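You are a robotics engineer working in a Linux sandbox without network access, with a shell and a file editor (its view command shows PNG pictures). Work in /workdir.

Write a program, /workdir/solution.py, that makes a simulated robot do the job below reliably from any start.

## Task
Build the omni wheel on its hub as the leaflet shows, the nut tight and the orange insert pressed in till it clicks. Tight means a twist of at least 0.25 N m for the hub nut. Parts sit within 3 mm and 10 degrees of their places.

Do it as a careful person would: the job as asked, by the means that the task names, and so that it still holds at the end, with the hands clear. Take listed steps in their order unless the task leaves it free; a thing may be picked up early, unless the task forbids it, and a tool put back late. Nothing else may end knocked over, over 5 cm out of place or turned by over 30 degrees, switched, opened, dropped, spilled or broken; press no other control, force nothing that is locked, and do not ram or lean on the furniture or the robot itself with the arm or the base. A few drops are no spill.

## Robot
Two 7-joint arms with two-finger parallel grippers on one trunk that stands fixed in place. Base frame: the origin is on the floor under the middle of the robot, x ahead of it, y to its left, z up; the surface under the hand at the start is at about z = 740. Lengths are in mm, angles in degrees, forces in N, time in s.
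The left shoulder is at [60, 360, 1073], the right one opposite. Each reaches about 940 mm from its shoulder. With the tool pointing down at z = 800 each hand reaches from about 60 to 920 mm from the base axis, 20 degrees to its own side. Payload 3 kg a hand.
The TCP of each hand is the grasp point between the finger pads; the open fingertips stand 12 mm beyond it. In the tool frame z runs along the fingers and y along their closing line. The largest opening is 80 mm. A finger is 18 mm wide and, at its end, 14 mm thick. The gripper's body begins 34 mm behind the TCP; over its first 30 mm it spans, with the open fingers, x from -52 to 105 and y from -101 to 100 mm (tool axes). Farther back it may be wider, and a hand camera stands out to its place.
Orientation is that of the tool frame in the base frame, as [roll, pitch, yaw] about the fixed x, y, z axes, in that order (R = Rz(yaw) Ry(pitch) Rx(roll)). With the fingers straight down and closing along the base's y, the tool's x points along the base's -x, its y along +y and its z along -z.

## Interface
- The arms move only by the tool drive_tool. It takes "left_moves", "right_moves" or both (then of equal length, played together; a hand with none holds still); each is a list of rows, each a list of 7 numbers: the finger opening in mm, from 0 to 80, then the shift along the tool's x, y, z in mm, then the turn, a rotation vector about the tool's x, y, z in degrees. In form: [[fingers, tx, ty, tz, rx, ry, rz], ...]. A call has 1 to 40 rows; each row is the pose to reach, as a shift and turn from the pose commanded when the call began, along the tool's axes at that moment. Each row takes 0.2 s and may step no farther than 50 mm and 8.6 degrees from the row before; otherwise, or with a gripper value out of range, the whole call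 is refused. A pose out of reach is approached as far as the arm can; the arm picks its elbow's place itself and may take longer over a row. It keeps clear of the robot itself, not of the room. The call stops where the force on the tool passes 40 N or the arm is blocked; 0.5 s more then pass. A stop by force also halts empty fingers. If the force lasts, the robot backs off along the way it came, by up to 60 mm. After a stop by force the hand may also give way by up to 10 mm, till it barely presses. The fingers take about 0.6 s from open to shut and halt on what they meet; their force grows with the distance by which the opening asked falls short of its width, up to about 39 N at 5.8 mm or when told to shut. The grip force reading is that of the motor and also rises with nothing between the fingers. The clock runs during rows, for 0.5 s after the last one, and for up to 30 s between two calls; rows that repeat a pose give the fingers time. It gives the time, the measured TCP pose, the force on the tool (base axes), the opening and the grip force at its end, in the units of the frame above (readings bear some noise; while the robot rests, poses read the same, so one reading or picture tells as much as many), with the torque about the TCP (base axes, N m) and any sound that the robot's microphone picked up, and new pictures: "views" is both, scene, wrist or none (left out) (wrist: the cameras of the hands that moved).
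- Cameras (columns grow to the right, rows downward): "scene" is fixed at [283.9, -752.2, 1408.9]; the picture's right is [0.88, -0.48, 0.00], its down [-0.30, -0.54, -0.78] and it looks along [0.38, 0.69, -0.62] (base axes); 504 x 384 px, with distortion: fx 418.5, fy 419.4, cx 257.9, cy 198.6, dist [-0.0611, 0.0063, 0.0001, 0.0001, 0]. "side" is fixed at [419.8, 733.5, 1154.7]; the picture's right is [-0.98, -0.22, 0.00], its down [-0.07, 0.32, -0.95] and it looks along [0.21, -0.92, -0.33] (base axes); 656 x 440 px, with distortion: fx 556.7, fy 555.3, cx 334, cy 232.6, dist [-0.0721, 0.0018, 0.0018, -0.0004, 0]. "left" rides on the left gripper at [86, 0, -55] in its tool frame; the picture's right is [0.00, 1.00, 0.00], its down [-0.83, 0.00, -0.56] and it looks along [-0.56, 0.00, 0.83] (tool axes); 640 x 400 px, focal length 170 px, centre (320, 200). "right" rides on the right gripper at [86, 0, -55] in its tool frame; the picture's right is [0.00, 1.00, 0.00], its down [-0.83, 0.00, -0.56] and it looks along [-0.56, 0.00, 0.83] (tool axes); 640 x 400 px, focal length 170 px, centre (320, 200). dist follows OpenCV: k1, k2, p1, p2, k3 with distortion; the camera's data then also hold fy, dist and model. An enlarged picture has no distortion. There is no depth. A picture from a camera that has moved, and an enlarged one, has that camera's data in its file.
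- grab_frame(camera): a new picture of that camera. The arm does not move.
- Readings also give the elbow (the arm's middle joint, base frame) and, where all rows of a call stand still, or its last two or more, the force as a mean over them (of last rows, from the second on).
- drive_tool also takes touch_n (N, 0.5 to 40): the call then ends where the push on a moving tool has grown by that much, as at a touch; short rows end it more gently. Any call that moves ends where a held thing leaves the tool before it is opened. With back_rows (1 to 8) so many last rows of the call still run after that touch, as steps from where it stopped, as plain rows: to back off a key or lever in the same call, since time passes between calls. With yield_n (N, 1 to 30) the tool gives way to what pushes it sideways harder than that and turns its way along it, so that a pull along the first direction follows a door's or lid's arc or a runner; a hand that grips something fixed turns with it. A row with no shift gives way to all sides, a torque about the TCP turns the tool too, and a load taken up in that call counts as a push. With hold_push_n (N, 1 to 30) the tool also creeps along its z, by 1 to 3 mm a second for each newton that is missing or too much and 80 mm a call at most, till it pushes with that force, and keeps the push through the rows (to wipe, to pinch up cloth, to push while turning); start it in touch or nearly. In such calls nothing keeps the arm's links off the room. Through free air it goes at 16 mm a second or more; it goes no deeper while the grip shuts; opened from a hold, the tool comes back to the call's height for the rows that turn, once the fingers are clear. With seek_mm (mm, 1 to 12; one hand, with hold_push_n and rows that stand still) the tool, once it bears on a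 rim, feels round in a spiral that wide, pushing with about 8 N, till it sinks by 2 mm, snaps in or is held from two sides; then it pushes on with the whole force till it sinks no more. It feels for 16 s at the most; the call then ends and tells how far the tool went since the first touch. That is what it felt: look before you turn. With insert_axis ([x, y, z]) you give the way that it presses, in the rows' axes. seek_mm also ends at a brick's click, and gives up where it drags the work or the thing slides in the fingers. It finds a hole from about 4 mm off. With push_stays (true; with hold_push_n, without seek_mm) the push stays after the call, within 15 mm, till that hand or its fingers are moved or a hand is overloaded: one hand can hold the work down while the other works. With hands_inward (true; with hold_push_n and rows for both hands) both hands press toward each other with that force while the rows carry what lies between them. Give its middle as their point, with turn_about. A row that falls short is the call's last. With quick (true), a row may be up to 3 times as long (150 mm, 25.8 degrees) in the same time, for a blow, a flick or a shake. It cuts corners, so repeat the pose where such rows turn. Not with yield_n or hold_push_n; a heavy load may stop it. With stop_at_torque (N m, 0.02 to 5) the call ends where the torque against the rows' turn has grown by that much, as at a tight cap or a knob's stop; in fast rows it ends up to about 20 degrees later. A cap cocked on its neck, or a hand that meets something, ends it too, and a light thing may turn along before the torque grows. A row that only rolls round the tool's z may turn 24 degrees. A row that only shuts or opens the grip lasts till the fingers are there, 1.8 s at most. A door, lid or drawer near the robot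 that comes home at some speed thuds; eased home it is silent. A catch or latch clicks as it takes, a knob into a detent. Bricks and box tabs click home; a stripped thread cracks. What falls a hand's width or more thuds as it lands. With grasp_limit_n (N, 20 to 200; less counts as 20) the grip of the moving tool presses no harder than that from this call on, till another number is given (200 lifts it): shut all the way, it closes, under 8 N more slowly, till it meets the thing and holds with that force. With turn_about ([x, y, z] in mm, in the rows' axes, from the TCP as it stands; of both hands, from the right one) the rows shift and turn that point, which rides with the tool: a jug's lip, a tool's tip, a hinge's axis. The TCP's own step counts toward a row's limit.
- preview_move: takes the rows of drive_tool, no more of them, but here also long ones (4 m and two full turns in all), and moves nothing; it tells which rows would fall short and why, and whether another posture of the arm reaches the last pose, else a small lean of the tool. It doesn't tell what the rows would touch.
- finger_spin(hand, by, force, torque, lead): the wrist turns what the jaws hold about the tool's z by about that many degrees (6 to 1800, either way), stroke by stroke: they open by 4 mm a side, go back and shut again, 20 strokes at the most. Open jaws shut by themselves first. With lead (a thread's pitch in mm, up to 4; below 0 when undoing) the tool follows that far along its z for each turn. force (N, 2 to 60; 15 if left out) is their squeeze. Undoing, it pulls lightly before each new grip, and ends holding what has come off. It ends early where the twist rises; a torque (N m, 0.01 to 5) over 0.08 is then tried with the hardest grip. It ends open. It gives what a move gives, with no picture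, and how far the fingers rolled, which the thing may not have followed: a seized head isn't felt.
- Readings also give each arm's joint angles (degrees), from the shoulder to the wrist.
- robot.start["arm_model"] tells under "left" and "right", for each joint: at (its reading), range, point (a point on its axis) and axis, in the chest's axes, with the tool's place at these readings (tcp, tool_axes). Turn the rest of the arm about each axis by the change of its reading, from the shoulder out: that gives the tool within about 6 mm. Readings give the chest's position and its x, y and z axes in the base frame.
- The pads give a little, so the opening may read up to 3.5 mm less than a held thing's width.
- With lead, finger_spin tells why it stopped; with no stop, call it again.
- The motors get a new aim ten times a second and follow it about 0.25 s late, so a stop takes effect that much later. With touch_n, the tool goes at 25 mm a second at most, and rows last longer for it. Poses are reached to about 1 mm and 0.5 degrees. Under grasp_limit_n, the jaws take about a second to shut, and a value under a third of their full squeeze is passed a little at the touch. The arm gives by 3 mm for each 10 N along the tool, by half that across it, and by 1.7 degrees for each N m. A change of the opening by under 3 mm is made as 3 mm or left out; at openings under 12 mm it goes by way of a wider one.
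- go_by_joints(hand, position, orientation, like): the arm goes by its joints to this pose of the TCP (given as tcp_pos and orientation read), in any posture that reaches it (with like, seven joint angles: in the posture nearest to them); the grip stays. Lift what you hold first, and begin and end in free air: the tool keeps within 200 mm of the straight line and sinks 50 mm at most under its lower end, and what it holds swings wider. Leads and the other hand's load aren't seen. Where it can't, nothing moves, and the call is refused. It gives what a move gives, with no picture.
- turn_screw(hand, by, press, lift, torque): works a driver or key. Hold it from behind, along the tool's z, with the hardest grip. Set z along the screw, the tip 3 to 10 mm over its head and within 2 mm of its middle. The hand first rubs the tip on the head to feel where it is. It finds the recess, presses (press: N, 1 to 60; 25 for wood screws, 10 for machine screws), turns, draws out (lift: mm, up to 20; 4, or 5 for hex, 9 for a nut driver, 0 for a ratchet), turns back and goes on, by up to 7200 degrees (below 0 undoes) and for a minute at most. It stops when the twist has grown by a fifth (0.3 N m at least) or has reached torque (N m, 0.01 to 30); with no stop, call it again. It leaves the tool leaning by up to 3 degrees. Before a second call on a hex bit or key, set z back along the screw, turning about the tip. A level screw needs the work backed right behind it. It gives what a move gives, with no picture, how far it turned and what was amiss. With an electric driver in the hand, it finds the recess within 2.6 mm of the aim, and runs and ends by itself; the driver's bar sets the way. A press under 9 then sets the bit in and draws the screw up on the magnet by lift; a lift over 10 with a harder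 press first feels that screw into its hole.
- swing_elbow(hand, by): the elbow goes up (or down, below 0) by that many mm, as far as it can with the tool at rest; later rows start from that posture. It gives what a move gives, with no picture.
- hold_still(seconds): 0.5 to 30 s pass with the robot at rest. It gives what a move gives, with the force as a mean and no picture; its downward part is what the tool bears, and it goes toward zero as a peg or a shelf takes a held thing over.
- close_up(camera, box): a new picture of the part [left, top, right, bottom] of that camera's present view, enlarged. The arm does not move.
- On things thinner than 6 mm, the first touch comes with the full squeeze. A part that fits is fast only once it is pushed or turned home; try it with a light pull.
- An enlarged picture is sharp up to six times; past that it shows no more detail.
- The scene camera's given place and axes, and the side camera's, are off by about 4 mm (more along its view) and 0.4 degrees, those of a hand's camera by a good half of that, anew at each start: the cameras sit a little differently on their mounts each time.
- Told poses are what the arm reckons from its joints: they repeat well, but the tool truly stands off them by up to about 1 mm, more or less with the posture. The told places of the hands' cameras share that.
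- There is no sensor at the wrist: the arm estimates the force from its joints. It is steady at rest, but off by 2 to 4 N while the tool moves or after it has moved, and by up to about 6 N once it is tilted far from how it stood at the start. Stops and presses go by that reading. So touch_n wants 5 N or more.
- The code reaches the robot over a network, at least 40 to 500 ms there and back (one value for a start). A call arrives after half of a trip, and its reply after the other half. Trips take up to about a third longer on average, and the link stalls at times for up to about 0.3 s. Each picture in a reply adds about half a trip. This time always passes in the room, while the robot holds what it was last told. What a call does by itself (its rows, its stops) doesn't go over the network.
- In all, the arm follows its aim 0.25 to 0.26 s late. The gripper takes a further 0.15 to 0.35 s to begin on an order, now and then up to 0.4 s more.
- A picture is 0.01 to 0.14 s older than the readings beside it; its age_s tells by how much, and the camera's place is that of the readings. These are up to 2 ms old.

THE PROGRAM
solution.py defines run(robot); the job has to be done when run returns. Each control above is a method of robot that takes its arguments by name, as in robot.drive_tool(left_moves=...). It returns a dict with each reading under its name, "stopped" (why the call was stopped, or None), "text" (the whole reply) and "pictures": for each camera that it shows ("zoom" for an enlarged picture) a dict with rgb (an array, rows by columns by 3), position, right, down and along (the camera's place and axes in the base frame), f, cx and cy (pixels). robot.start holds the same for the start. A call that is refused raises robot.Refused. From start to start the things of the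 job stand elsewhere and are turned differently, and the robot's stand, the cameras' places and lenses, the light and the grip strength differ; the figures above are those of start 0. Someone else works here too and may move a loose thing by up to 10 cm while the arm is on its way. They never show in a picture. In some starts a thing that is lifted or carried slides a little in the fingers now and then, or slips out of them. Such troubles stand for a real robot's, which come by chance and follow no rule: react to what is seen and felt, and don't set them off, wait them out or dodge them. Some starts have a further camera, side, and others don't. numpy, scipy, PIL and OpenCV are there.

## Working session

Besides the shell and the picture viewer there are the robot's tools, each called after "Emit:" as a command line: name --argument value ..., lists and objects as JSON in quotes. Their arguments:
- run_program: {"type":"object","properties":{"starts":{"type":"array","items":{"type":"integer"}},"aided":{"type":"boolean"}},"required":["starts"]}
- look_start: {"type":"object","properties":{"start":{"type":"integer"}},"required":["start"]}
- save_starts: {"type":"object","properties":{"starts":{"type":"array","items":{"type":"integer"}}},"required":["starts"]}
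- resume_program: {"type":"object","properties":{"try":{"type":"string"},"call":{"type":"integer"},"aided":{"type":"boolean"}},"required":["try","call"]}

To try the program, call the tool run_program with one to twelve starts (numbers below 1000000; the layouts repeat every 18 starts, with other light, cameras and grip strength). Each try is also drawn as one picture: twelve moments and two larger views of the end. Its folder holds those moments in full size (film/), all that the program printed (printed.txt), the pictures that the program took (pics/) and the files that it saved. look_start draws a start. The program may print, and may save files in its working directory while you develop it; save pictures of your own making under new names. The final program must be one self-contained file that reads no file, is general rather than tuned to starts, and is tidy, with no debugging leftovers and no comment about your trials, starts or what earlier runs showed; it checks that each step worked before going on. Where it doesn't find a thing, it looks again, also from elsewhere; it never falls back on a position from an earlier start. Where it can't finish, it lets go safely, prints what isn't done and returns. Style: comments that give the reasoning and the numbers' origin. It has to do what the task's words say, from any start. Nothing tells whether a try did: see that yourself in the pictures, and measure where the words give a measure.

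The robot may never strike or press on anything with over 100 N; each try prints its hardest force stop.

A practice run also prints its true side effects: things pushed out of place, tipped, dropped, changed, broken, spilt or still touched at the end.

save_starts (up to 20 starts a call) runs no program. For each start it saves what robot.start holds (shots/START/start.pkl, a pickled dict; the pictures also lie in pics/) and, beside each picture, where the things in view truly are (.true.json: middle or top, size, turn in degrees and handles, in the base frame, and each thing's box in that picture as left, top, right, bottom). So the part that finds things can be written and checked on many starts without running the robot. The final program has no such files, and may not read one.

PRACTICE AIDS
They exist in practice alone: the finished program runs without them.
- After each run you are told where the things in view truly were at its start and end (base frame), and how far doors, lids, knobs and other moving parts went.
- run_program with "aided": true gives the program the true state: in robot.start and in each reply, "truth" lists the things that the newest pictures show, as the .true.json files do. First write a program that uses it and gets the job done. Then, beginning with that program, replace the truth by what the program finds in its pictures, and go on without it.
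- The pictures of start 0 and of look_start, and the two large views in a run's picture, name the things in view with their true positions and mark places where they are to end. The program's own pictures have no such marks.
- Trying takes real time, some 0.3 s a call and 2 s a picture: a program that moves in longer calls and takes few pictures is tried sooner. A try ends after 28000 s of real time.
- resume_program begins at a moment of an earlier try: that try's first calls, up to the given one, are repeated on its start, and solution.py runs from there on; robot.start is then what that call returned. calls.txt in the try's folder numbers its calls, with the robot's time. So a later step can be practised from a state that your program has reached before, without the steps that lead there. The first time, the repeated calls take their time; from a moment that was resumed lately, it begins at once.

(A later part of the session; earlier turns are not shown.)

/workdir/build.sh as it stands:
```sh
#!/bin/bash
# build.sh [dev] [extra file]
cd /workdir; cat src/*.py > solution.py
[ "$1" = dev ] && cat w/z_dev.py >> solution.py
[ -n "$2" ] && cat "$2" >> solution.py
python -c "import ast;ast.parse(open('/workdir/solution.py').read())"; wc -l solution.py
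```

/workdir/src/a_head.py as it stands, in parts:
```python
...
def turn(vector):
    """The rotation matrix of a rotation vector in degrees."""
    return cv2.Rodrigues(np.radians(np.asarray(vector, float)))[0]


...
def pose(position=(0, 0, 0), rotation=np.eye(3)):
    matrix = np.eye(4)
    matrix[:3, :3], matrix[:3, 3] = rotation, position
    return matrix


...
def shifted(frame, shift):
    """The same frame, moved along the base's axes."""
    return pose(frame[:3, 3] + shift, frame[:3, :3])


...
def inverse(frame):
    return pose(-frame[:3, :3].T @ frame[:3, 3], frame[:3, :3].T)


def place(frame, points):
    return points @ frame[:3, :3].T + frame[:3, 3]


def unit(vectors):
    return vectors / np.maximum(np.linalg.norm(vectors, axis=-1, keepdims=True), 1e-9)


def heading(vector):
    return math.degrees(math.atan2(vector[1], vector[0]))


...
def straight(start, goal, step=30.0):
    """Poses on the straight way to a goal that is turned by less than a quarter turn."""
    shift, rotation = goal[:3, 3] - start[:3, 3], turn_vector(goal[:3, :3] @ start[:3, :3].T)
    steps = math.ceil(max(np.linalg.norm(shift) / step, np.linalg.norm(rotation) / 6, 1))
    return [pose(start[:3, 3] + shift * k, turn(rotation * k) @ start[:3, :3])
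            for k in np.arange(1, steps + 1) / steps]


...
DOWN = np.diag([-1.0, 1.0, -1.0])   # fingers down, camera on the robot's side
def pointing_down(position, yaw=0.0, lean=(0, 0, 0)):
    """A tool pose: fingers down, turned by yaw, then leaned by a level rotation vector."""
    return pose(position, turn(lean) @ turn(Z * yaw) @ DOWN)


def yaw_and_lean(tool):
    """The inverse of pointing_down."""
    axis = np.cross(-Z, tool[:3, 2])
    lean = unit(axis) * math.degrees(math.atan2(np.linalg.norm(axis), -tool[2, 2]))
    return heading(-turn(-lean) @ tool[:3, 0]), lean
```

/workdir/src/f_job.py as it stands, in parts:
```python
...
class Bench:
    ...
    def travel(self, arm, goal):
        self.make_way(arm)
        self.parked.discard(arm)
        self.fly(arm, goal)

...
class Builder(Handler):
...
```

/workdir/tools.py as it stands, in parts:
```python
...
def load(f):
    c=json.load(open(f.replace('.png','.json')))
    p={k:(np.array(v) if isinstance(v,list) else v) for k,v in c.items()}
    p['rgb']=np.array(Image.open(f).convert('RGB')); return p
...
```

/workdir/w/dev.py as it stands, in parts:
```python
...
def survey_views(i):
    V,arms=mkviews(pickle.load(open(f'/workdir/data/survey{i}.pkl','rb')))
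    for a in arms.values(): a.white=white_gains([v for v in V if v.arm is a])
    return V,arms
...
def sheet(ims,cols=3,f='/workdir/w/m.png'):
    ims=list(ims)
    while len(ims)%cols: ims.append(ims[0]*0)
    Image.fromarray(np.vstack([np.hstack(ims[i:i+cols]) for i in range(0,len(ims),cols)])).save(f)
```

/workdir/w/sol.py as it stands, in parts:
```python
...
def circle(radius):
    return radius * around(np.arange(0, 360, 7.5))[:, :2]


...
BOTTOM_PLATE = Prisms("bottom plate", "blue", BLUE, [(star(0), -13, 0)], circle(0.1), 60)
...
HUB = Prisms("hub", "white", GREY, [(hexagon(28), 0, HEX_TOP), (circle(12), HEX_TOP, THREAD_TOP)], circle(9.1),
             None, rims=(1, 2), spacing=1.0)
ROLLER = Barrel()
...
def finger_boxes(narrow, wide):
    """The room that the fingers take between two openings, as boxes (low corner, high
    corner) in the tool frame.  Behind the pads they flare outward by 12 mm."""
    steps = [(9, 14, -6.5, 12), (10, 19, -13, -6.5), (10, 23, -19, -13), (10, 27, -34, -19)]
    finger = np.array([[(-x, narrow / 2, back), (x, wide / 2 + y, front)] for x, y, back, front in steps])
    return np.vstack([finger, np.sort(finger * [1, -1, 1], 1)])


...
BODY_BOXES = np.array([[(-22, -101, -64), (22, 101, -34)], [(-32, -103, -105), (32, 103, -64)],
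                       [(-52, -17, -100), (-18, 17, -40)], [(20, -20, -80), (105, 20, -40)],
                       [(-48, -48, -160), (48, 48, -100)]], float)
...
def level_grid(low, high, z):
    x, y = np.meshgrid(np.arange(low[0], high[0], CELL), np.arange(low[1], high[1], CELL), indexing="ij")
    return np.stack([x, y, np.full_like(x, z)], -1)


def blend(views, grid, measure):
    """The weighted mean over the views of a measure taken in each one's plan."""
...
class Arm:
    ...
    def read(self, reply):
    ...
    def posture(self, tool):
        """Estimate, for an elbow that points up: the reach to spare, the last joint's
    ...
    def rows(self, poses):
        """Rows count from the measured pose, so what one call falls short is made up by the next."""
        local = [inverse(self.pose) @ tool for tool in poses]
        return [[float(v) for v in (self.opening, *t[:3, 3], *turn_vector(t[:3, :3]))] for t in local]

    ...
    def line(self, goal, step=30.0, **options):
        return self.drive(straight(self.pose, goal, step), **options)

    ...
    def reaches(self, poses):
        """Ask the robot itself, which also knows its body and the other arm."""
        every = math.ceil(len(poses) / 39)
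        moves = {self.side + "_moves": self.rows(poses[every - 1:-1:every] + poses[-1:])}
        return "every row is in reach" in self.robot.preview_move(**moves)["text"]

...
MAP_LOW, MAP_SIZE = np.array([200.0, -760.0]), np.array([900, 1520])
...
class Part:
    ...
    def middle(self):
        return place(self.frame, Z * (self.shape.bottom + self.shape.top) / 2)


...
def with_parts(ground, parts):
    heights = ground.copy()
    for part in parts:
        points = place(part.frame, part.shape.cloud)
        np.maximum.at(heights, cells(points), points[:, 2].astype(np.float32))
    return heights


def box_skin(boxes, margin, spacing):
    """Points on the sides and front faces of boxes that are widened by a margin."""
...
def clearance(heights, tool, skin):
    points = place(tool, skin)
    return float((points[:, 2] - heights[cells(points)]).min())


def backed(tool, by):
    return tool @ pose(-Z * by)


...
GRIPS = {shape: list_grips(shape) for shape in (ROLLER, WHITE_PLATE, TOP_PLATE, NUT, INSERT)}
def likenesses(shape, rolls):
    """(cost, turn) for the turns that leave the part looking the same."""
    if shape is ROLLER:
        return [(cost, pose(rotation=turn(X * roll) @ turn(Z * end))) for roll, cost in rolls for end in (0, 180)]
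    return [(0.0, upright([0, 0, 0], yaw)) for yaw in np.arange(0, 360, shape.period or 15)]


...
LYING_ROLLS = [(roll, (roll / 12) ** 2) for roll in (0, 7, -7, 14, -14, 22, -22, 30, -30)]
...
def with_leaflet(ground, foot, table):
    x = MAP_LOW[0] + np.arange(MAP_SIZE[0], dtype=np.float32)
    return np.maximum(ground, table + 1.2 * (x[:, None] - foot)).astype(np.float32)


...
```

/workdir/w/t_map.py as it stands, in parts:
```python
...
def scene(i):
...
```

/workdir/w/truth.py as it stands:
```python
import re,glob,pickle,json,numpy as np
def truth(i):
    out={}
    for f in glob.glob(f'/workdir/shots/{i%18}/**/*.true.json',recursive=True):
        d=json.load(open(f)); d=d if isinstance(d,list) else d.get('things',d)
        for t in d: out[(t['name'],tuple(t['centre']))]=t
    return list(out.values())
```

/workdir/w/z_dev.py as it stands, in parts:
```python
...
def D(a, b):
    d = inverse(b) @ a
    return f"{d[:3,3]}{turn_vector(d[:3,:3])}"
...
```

View /workdir/w/m.png

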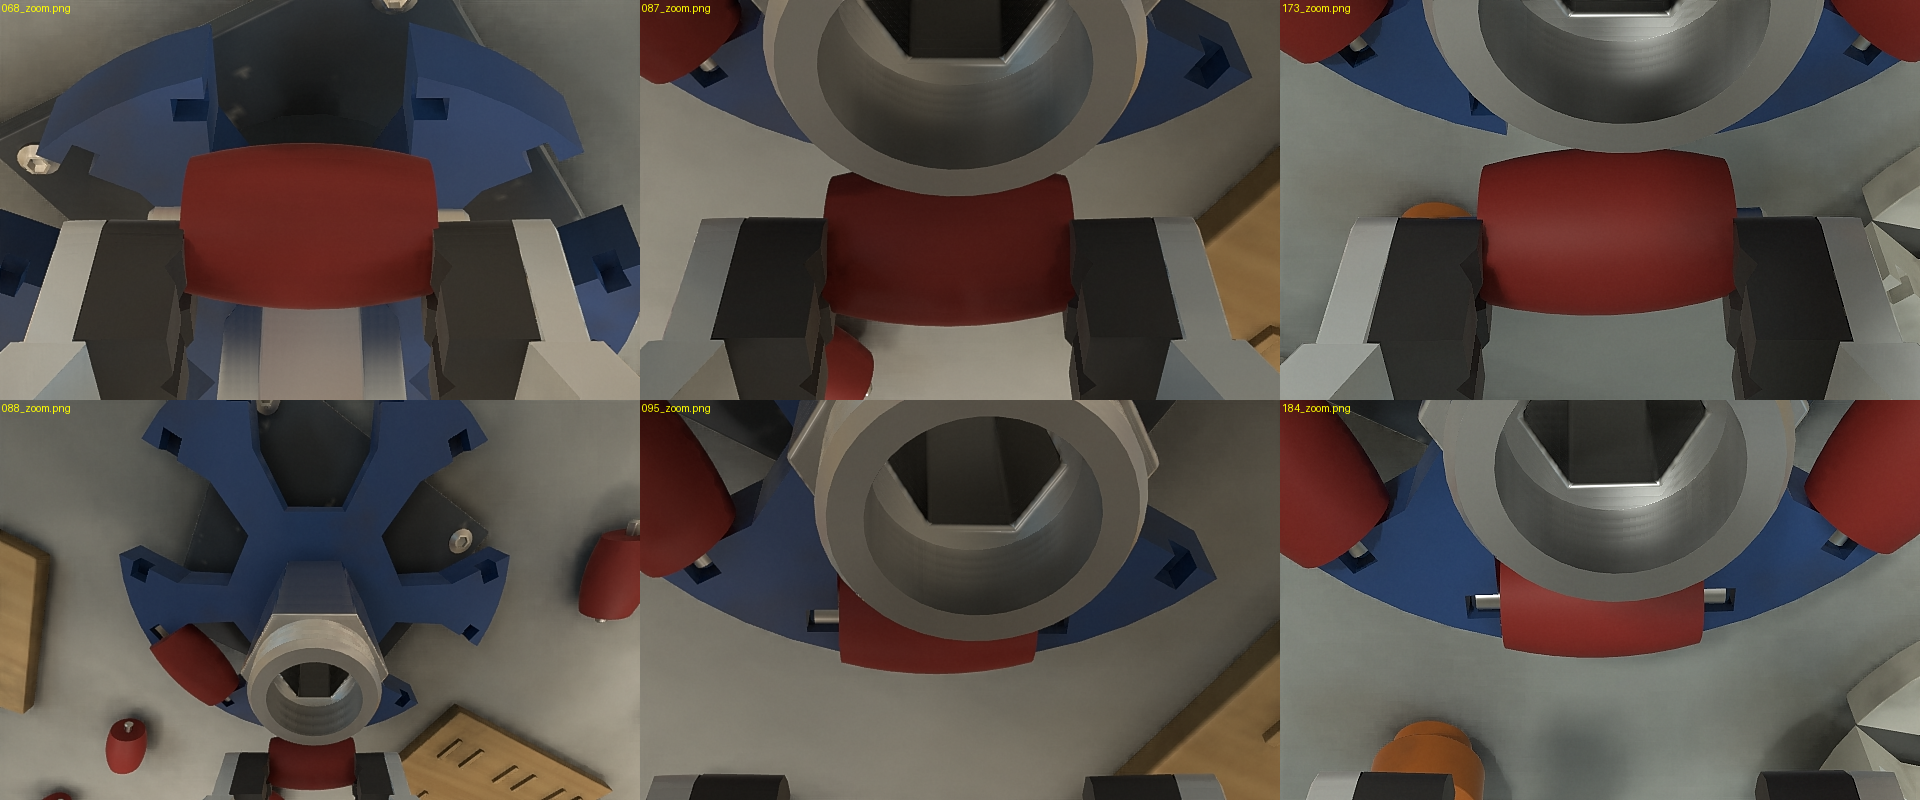

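```bash
cd /workdir/w && cat > t_why.py <<'EOF'
from t_map import *
S={s.name:s for s in GRIPS}
class R0:
    def __init__(s,i): s.start=pickle.load(open(f'/workdir/shots/{i}/start.pkl','rb'))
def why(i,xy,keep=lambda p:True):
    wheel,parts,g=scene(i); arms=[Arm(R0(i),s) for s in('left','right')]
    loose=[Part(S[n],f) for n,f in parts]; foot=15+max(p.middle[0]+p.shape.radius for p in loose)
    part=min(loose,key=lambda p:np.linalg.norm(p.middle[:2]-xy))
    H=with_parts(with_leaflet(g,foot,740.),[Part(HUB,wheel),Part(BOTTOM_PLATE,wheel)]+[p for p in loose if p is not part and keep(p)])
    print(i,part.shape.name,part.middle,round(heading(part.frame[:3,0])),'foot',foot,'wheel',wheel[:2,3])
    out=[]
    for a in arms:
        for gr in GRIPS[part.shape]:
            for c,t in likenesses(part.shape,LYING_ROLLS):
                tool=part.frame@t@inverse(gr.held)
                fc=clearance(H,tool,box_skin(finger_boxes(gr.width-2,gr.opening),1.0,2.5))
                bc=[clearance(H,tool,box_skin(b[None],5,8.0)+4*Z) for b in BODY_BOXES]
                sp,r,sw=a.posture(tool); free=min(r-a.roll_range[0],a.roll_range[1]-r)
                y,l=yaw_and_lean(tool)
                out.append((min(sp-9,(free-10),(fc-.7)*3,min(bc)-.7),f"{a.side[0]} w{gr.width} o{gr.opening} yaw{y:.0f} lean{l[:2].round()} f{fc:.1f} b{np.round(bc)} sp{sp:.0f} fr{free:.0f}"))
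    for o in sorted(out,key=lambda o:-o[0])[:5]: print('  ',round(o[0],1),o[1])
    im=cv2.applyColorMap(np.clip((H-740)*3,0,255).astype(np.uint8),cv2.COLORMAP_TURBO)
    c=(part.middle[:2]-MAP_LOW).astype(int); cv2.circle(im,(int(c[1]),int(c[0])),10,(255,255,255),1)
    return im[c[0]-200:c[0]+150,c[1]-200:c[1]+200][::-1,::-1,::-1]
if __name__=='__main__':
    nr=lambda p:p.shape is not ROLLER
    sheet([why(1,[849,297],nr),why(10,[838,42]),why(10,[854,-19]),why(11,[813,29],nr)],4)
EOF
python t_why.py
```

```text
1 roller [849. 297. 750.] 179 foot 884.0 wheel [687.07  10.52]
   -3.6 l w20 o30 yaw-1 lean[ 7. -0.] f1.9 b[ 1. 30. 24. 50. 86.] sp5 fr110
   -3.6 l w20 o25.0 yaw-1 lean[ 7. -0.] f2.2 b[ 1. 30. 24. 50. 86.] sp5 fr110
   -5.6 l w20 o30 yaw-2 lean[  7. -10.] f0.2 b[-5. 23. 44. 31. 96.] sp37 fr107
   -5.6 l w20 o25.0 yaw-2 lean[  7. -10.] f0.5 b[-5. 23. 44. 31. 96.] sp37 fr107
   -7.0 l w20 o30 yaw-1 lean[14. -0.] f-1.6 b[ 1. 29. 22. 46. 77.] sp2 fr106
10 roller [838.  42. 750.] -129 foot 903.35 wheel [736.54   8.66]
   -7.7 l w20 o30 yaw-129 lean[ -9. -11.] f-1.6 b[21. 28. 15. 24. 64.] sp1 fr99
   -7.7 l w20 o30 yaw51 lean[ -9. -11.] f-1.6 b[21. 28. 47. 12. 64.] sp1 fr49
   -7.7 l w20 o25.0 yaw-129 lean[ -9. -11.] f-1.0 b[21. 28. 15. 24. 64.] sp1 fr99
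   -7.7 l w20 o25.0 yaw51 lean[ -9. -11.] f-1.0 b[21. 28. 47. 12. 64.] sp1 fr49
   -9.8 l w30 o37.0 yaw-39 lean[ -9. -11.] f6.4 b[ 3. -9. 62. 32. 71.] sp4 fr140
10 roller [854. -19. 750.] 163 foot 903.35 wheel [736.54   8.66]
   -14.3 r w20 o25.0 yaw161 lean[  7. -23.] f-4.1 b[ 1. 29. -1. 48. 44.] sp4 fr75
   -14.8 l w20 o30 yaw163 lean[ -9. -29.] f1.1 b[ 12.  17. -14.  55.  13.] sp-1 fr43
   -14.8 l w20 o25.0 yaw163 lean[ -9. -29.] f1.1 b[ 12.  17. -14.  55.  13.] sp-1 fr43
   -14.8 r w20 o30 yaw163 lean[ -9. -29.] f1.1 b[ 12.  17. -14.  55.  13.] sp-3 fr89
   -14.8 r w20 o25.0 yaw163 lean[ -9. -29.] f1.1 b[ 12.  17. -14.  55.  13.] sp-3 fr89
11 roller [813.  29. 750.] -137 foot 848.0 wheel [691.77  12.8 ]
   -0.5 l w20 o25.0 yaw-136 lean[  2. -12.] f0.5 b[ 7. 25.  7. 15. 64.] sp10 fr103
   -1.4 l w20 o30 yaw-136 lean[  2. -12.] f0.2 b[ 7. 25.  7. 15. 64.] sp10 fr103
   -3.4 r w20 o30 yaw-137 lean[ 14. -15.] f2.4 b[-1. 27. -2. 32. 56.] sp9 fr7
   -3.4 r w20 o25.0 yaw-137 lean[ 14. -15.] f2.4 b[-1. 27. -2. 32. 56.] sp9 fr7
   -3.5 l w20 o30 yaw44 lean[  2. -12.] f0.2 b[ 7. 25. 52. -3. 64.] sp10 fr45
```

View /workdir/w/m.png

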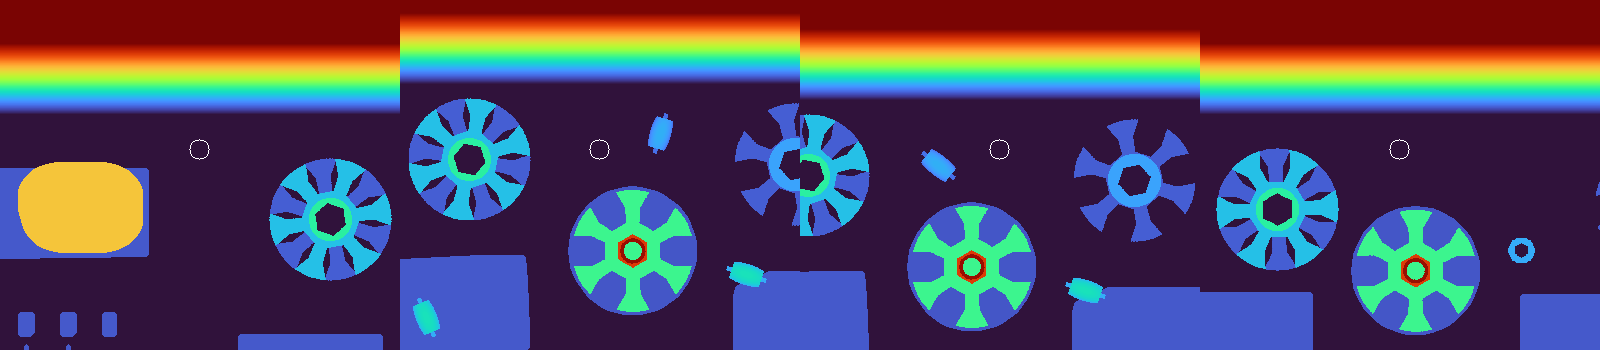

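```bash
cd /workdir/w && cat > t_leaf.py <<'EOF'
from t_map import *
S={s.name:s for s in GRIPS}
ims=[]
for i in (0,1,2,4,10,11,13,17):
    V,arms=survey_views(i); wheel,parts,g=scene(i)
    grid=level_grid([700,-480],[1100,480],740)
    im=blend(V,grid,lambda im:im); im=np.clip(im*130,0,255).astype(np.uint8)[::-1,::-1].copy()
    im=cv2.resize(im,None,fx=1.5,fy=1.5)
    foot=15+max(f[0,3]+S[n].radius for n,f in parts)
    for x,c in((foot,(255,0,0)),(900,(0,255,0)),(1000,(0,255,0))):
        r=int((1100-x)*.75); cv2.line(im,(0,r),(im.shape[1],r),c,1)
    cv2.putText(im,str(i),(5,20),0,.7,(255,255,0),2); ims.append(im)
sheet(ims,2)
EOF
python t_leaf.py
```

```text
(no output)
```

View /workdir/w/m.png

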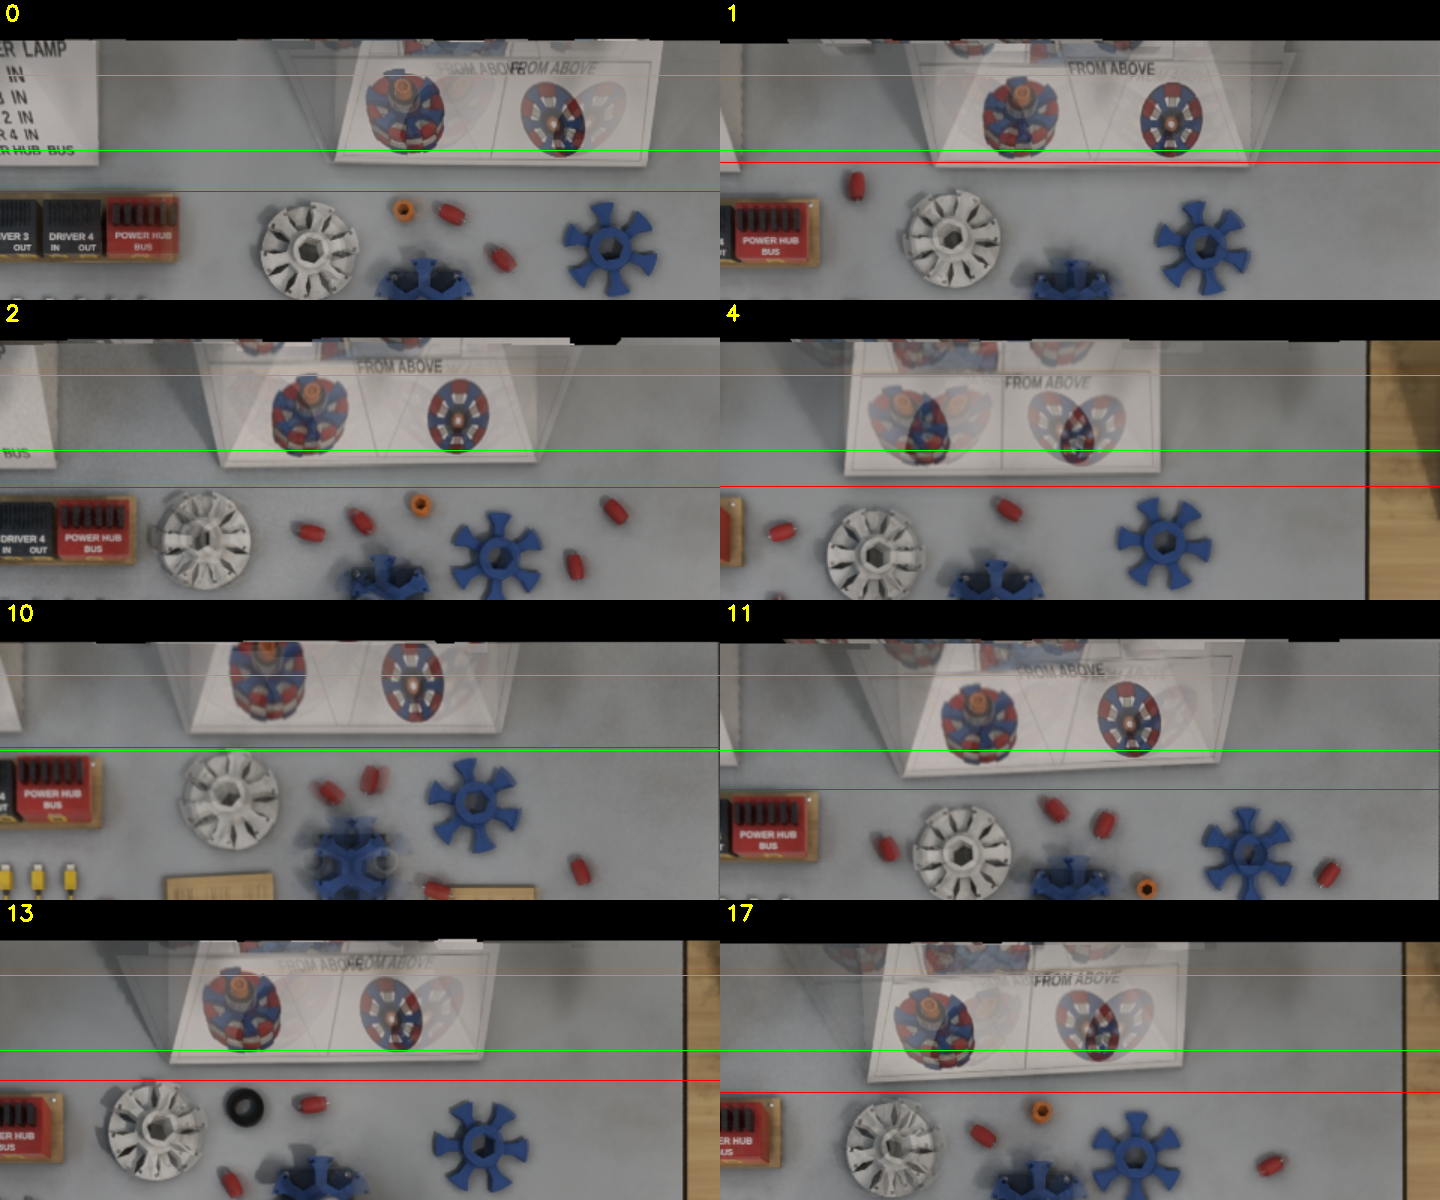

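```bash
cd /workdir/w && cat > t_why2.py <<'EOF'
from t_why import *
from scipy.optimize import differential_evolution
def opt(i,xy,keep=lambda p:True,skew=0.01,dmax=9.5):
    wheel,parts,g=scene(i); arms=[Arm(R0(i),s) for s in('left','right')]
    loose=[Part(S[n],f) for n,f in parts]; foot=15+max(p.middle[0]+p.shape.radius for p in loose)
    part=min(loose,key=lambda p:np.linalg.norm(p.middle[:2]-xy))
    H=with_parts(with_leaflet(g,foot,740.),[Part(HUB,wheel),Part(BOTTOM_PLATE,wheel)]+[p for p in loose if p is not part and keep(p)])
    fs=box_skin(finger_boxes(18,26),1.0,2.5); bs=[box_skin(b[None],5,8.0)+4*Z for b in BODY_BOXES]
    res=[]
    for a in arms:
      for end in (0,180):
        def ev(v):
            tool=part.frame@pose(rotation=turn(X*v[0])@turn(Z*end))@backed(pose([0,0,0],turn(Z*v[3])@DOWN@turn(Y*v[1])),v[2])
            fc=clearance(H,tool,fs); bc=[clearance(H,tool,b) for b in bs]
            sp,r,sw=a.posture(tool); free=min(r-a.roll_range[0],a.roll_range[1]-r)
            return min(sp-9,(free-10),(fc-.7)*5,min(bc)-.7),f"{a.side[0]} {np.round(v,1)} f{fc:.1f} b{np.round(bc)} sp{sp:.0f} fr{free:.0f}"
        r=differential_evolution(lambda v:-ev(v)[0],[(-30,30),(-40,40),(6,dmax),(-skew,skew)],maxiter=25,popsize=10,polish=False,seed=1); res.append(ev(r.x))
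    print(i,xy,skew)
    for o in sorted(res,key=lambda o:-o[0])[:2]: print('  ',round(o[0],1),o[1])
nr=lambda p:p.shape is not ROLLER
for sk in (0.01,20):
    opt(1,[849,297],nr,sk);opt(10,[838,42],skew=sk);opt(10,[854,-19],nr,skew=sk);opt(11,[813,29],nr,sk)
EOF
python t_why2.py
```

```text
1 [849, 297] 0.01
   5.5 l [-10.7  -3.1   9.5   0. ] f1.8 b[ 6. 35. 31. 44. 93.] sp15 fr106
   -1.7 l [-10.4  12.8   9.5   0. ] f0.4 b[-1. 26. 37. -0. 86.] sp44 fr47
10 [838, 42] 0.01
   -3.0 l [15.2 -0.8  9.5  0. ] f0.1 b[20. 28. 48. -1. 64.] sp6 fr49
   -3.0 l [15.4  0.2  9.5  0. ] f0.1 b[20. 28. 16. 25. 64.] sp6 fr98
10 [854, -19] 0.01
   -5.9 r [-8.6 24.   9.5  0. ] f-0.5 b[10. 25. -5. 53. 43.] sp3 fr83
   -11.2 l [ 2.5 27.9  9.4 -0. ] f1.8 b[ 27.  20. -11.  56.  23.] sp-2 fr40
11 [813, 29] 0.01
   5.2 l [8.9 8.6 9.5 0. ] f1.7 b[12. 26.  9. 15. 67.] sp14 fr101
   5.1 l [ 9.9 -5.9  9.5 -0. ] f1.7 b[11. 27. 50.  6. 70.] sp14 fr50
1 [849, 297] 20
   21.8 l [ -2.5  -7.3   9.4 -18.9] f5.1 b[23. 23. 38. 35. 56.] sp31 fr134
   8.4 l [ -5.9  15.8   9.5 -16.8] f2.4 b[17. 18. 38. 10. 48.] sp55 fr18
10 [838, 42] 20
   0.7 l [  8.3  14.7   9.5 -20. ] f0.8 b[14. 24.  2. 54. 47.] sp10 fr94
   -2.9 l [15.4 -0.6  9.5  1.3] f0.1 b[16. 28. 48. 13. 64.] sp6 fr48
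10 [854, -19] 20
   -1.4 r [-6.6 22.9  9.5 18.3] f0.5 b[ 8. 27. -1. 55. 32.] sp8 fr58
   -10.9 l [-0.2 28.2  9.5 -9.5] f2.9 b[ 32.  20. -10.  57.  18.] sp-2 fr28
11 [813, 29] 20
   6.6 l [  7.1   9.7   9.4 -11.8] f2.2 b[13. 38.  7.  8. 63.] sp16 fr90
   5.1 l [10.1 -4.3  9.5 -8. ] f1.7 b[ 9. 30. 46.  6. 66.] sp14 fr60
```

```bash
cd /workdir && cat > w/x_reach.py <<'EOF'
def _run(robot):
    b = Builder(robot)
    for arm, xy, yaw, lean in ((b.arms[1], (790, -19), 161, (7, -23, 0)), (b.arms[0], (780, 42), 51, (-9, -11, 0)), (b.arms[0], (760, 10), 0, (0, 0, 0))):
        tool = pointing_down([*xy, 900], yaw, lean)
        out = unit((tool[:3, 3] - arm.shoulder) * [1, 1, 0])
        def at(sp):
            t = tool
            for _ in range(6): t = shifted(t, out * (arm.posture(t)[0] - sp))
            return t
        b.travel(arm, at(40))
        print(arm.side, arm.pose[:3, 3])
        for sp in (12, 8, 5, 3, 1, -1, -3):
            g = at(sp)
            ok = arm.reaches(straight(arm.pose, g))
            r = arm.read(robot.drive_tool(**{arm.side + "_moves": arm.rows(straight(arm.pose, g, 3))}, touch_n=7))
            print(sp, ok, D(arm.pose, g), round(arm.posture(arm.pose)[0], 1), r[arm.side + "_joint angles"][3:6], r[arm.side + "_ft_force"], r["stopped"])
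        arm.line(at(60))
    arm = b.arms[0]
    for k, yaw in enumerate((102.5, -77.5 + 90)):
        b.travel(arm, pointing_down([520, 380, 960], yaw))
        print(arm.pose[:3, 3], yaw_and_lean(arm.pose))
        r = robot.grab_frame(camera="side"); p = r["pictures"]["side"]
        R = np.column_stack([p[k] for k in ("right", "down", "along")])
        q = (place(arm.pose, np.array([10, 0, -50.])) - p["position"]) @ R
        c = p["f"] * q[:2] / q[2] + [p["cx"], p["cy"]]
        c = np.clip(c, [165, 112], [656 - 165, 440 - 112])
        z = robot.close_up(camera="side", box=[float(v) for v in (c[0] - 164, c[1] - 110, c[0] + 164, c[1] + 110)])["pictures"]["zoom"]
        import pickle; pickle.dump((z, arm.pose, arm.width), open(f"hand{k}.pkl", "wb"))
EOF
./build.sh dev w/x_reach.py
```

```text
1533 solution.py
```

Emit:
run_program --starts '[0]'

```text
start 0: the program ran to its end; ended at 64 s after 58 calls; force stops 0; side effects: none; picture: runs/017_start0/film.png
truly, at the start (base frame, mm): white middle plate middle [757.0, 72.0, 755.0], turned 104.0 degrees; blue top plate middle [766.0, -336.0, 749.0], turned -170.0 degrees; red roller middle [810.0, -124.0, 750.0], turned 154.0 degrees; red roller middle [638.0, 201.0, 750.0], turned -120.0 degrees; red roller middle [486.0, -174.0, 750.0], turned 107.0 degrees; red roller middle [595.0, -51.0, 750.0], turned -11.0 degrees; red roller middle [553.0, -44.0, 750.0], turned -81.0 degrees; red roller middle [540.0, -134.0, 750.0], turned -12.0 degrees; red roller middle [380.0, -25.0, 750.0], turned 75.0 degrees; red roller middle [752.0, -190.0, 750.0], turned 132.0 degrees; red roller middle [453.0, -9.0, 750.0], turned 72.0 degrees; red roller middle [551.0, -303.0, 750.0], turned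 -10.0 degrees; red roller middle [588.0, -130.0, 750.0], turned -15.0 degrees; red roller middle [446.0, -345.0, 750.0], turned -56.0 degrees; hub nut middle [518.0, -298.0, 745.0], turned -81.0 degrees; orange hub insert middle [813.0, -63.0, 749.0], turned -60.0 degrees
truly, at the end (base frame, mm): white middle plate middle [757.0, 72.0, 755.0], turned 104.0 degrees; blue top plate middle [766.0, -336.0, 749.0], turned -170.0 degrees; red roller middle [810.0, -124.0, 750.0], turned 154.0 degrees; red roller middle [638.0, 201.0, 750.0], turned -120.0 degrees; red roller middle [486.0, -174.0, 750.0], turned 107.0 degrees; red roller middle [595.0, -51.0, 750.0], turned -11.0 degrees; red roller middle [553.0, -44.0, 750.0], turned -81.0 degrees; red roller middle [540.0, -134.0, 750.0], turned -12.0 degrees; red roller middle [380.0, -25.0, 750.0], turned 75.0 degrees; red roller middle [752.0, -190.0, 750.0], turned 132.0 degrees; red roller middle [453.0, -9.0, 750.0], turned 72.0 degrees; red roller middle [551.0, -303.0, 750.0], turned -10.0 degrees; red roller middle [588.0, -130.0, 750.0], turned -15.0 degrees; red roller middle [446.0, -345.0, 750.0], turned -56.0 degrees; hub nut middle [518.0, -298.0, 745.0], turned -81.0 degrees; orange hub insert middle [813.0, -63.0, 749.0], turned -60.0 degrees
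right [824.   -3.7 899.4]
12 True [-0.14 -0.12 -0.57][-0.    0.08 -0.22] 12.4 [46.8, -29.1, 45.6] [-2.5, 0.1, -1.6] None
8 True [-0.17  0.46  0.59][-0.    0.08 -0.22] 8.3 [42.8, -28.7, 47.1] [-3.4, 0.6, -2.9] None
5 True [ 0.09 -0.54  0.5 ][-0.17  0.11  0.26] 4.3 [37.8, -28.3, 49.3] [-1.6, -0.2, -1.6] None
3 True [-0.72  0.38 -0.14][ 0.47  0.11 -0.13] 4.8 [38.6, -28.2, 48.4] [-2.1, -0.4, -2.7] None
1 True [-0.3  -0.25 -0.04][-0.2  -0.13  0.13] 0.4 [25.3, -25.7, 54.6] [-1.5, -0.8, -2.2] None
-1 True [-0.34  1.68 -1.44][-0.2  -0.04  0.1 ] 0.5 [26.2, -25.1, 54.1] [-2.1, 1.4, -3.1] None
-3 False [-1.52  2.92 -2.3 ][-0.2  -0.04  0.1 ] 0.4 [26.2, -25.1, 54.1] [-2.0, 1.4, -3.1] None
left [804.8  31.8 899.5]
12 True [ 0.38 -0.23 -0.25][0.09 0.05 0.08] 12.2 [47.9, 2.2, 55.2] [0.6, 1.3, 0.7] None
8 True [0.03 0.22 0.56][-0.31 -0.24  0.15] 7.4 [43.3, 1.9, 57.6] [-0.1, -0.2, -1.3] None
5 True [-0.02  0.23  0.15][ 0.29  0.22 -0.07] 5.8 [41.2, 2.2, 58.0] [0.0, 1.4, -0.9] None
3 True [ 0.29 -0.02 -0.51][-0.31 -0.17  0.03] 2.4 [35.7, 1.8, 61.0] [-0.7, -0.2, -0.3] None
1 True [ 0.19 -0.25 -0.35][ 0.29  0.22 -0.07] 1.6 [34.6, 2.1, 61.0] [2.1, -0.7, 1.0] None
-1 True [0.38 1.73 0.59][-0.21 -0.17  0.03] 0.1 [25.1, 1.3, 65.7] [0.8, 0.9, -0.7] None
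-3 False [ 0.75  3.57 -0.49][-0.21 -0.17  0.03] 0.2 [25.4, 1.3, 65.6] [0.6, 1.3, -0.4] None
left [745.8  17.4 899.1]
12 True [-0.06 -0.23  0.  ][-0.2 -0.1 -0.1] 11.8 [47.4, -9.7, 71.6] [-1.0, 0.0, 2.3] None
8 True [-0.68  0.16 -1.  ][ 0.3  0.1 -0.1] 7.6 [43.4, -9.4, 73.3] [-1.4, 1.2, -0.2] None
5 True [ 1.   -0.29  0.9 ][-0.2 -0.1  0.4] 5.8 [41.3, -9.7, 74.2] [-0.1, 0.5, 0.8] None
3 True [-0.11  0.6   0.2 ][ 0.3  0.1 -0.1] 3.3 [37.3, -9.3, 76.0] [-0.6, 1.2, 1.3] None
1 True [-0.12 -0.9   0.4 ][-0.2  0.  -0.1] 0.2 [23.5, -10.2, 82.3] [0.5, -0.1, 0.8] None
-1 True [ 1.07  1.19 -1.4 ][-0.2 -0.1 -0.2] 0.4 [29.1, -9.9, 79.9] [0.8, -0.1, -0.3] None
-3 False [ 2.87  1.99 -0.6 ][-0.2  0.  -0.1] 0.1 [29.1, -9.9, 79.9] [0.2, 0.5, 0.2] None
[521.2 379.8 960.6] (102.40000000000002, array([-0.02,  0.1 ,  0.  ]))
[520.2 380.3 959.3] (12.499999999999993, array([-0.06,  0.29,  0.  ]))
calls 58 time 64.0
```

```bash
cd /workdir/w && cat > t_hand.py <<'EOF'
from dev import *
ims=[]
for k in (0,1):
    z,T,w=pickle.load(open(f'/workdir/runs/017_start0/hand{k}.pkl','rb'))
    im=cv2.resize(z['rgb'],None,fx=1.5,fy=1.5); R=np.column_stack([z[k] for k in("right","down","along")])
    def pr(p):
        q=(place(T,np.array(p,float))-z['position'])@R; return tuple((1.5*(z['f']*q[:2]/q[2]+[z['cx'],z['cy']])).astype(int))
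    for lo,hi in list(BODY_BOXES)+list(finger_boxes(w,w)):
        C=np.array(list(itertools.product(*zip(lo,hi))))
        for a in range(8):
            for b in range(a):
                if (C[a]!=C[b]).sum()==1: cv2.line(im,pr(C[a]),pr(C[b]),(0,255,0),1)
    ims.append(im)
sheet(ims,2)
EOF
python t_hand.py
```

```text
(no output)
```

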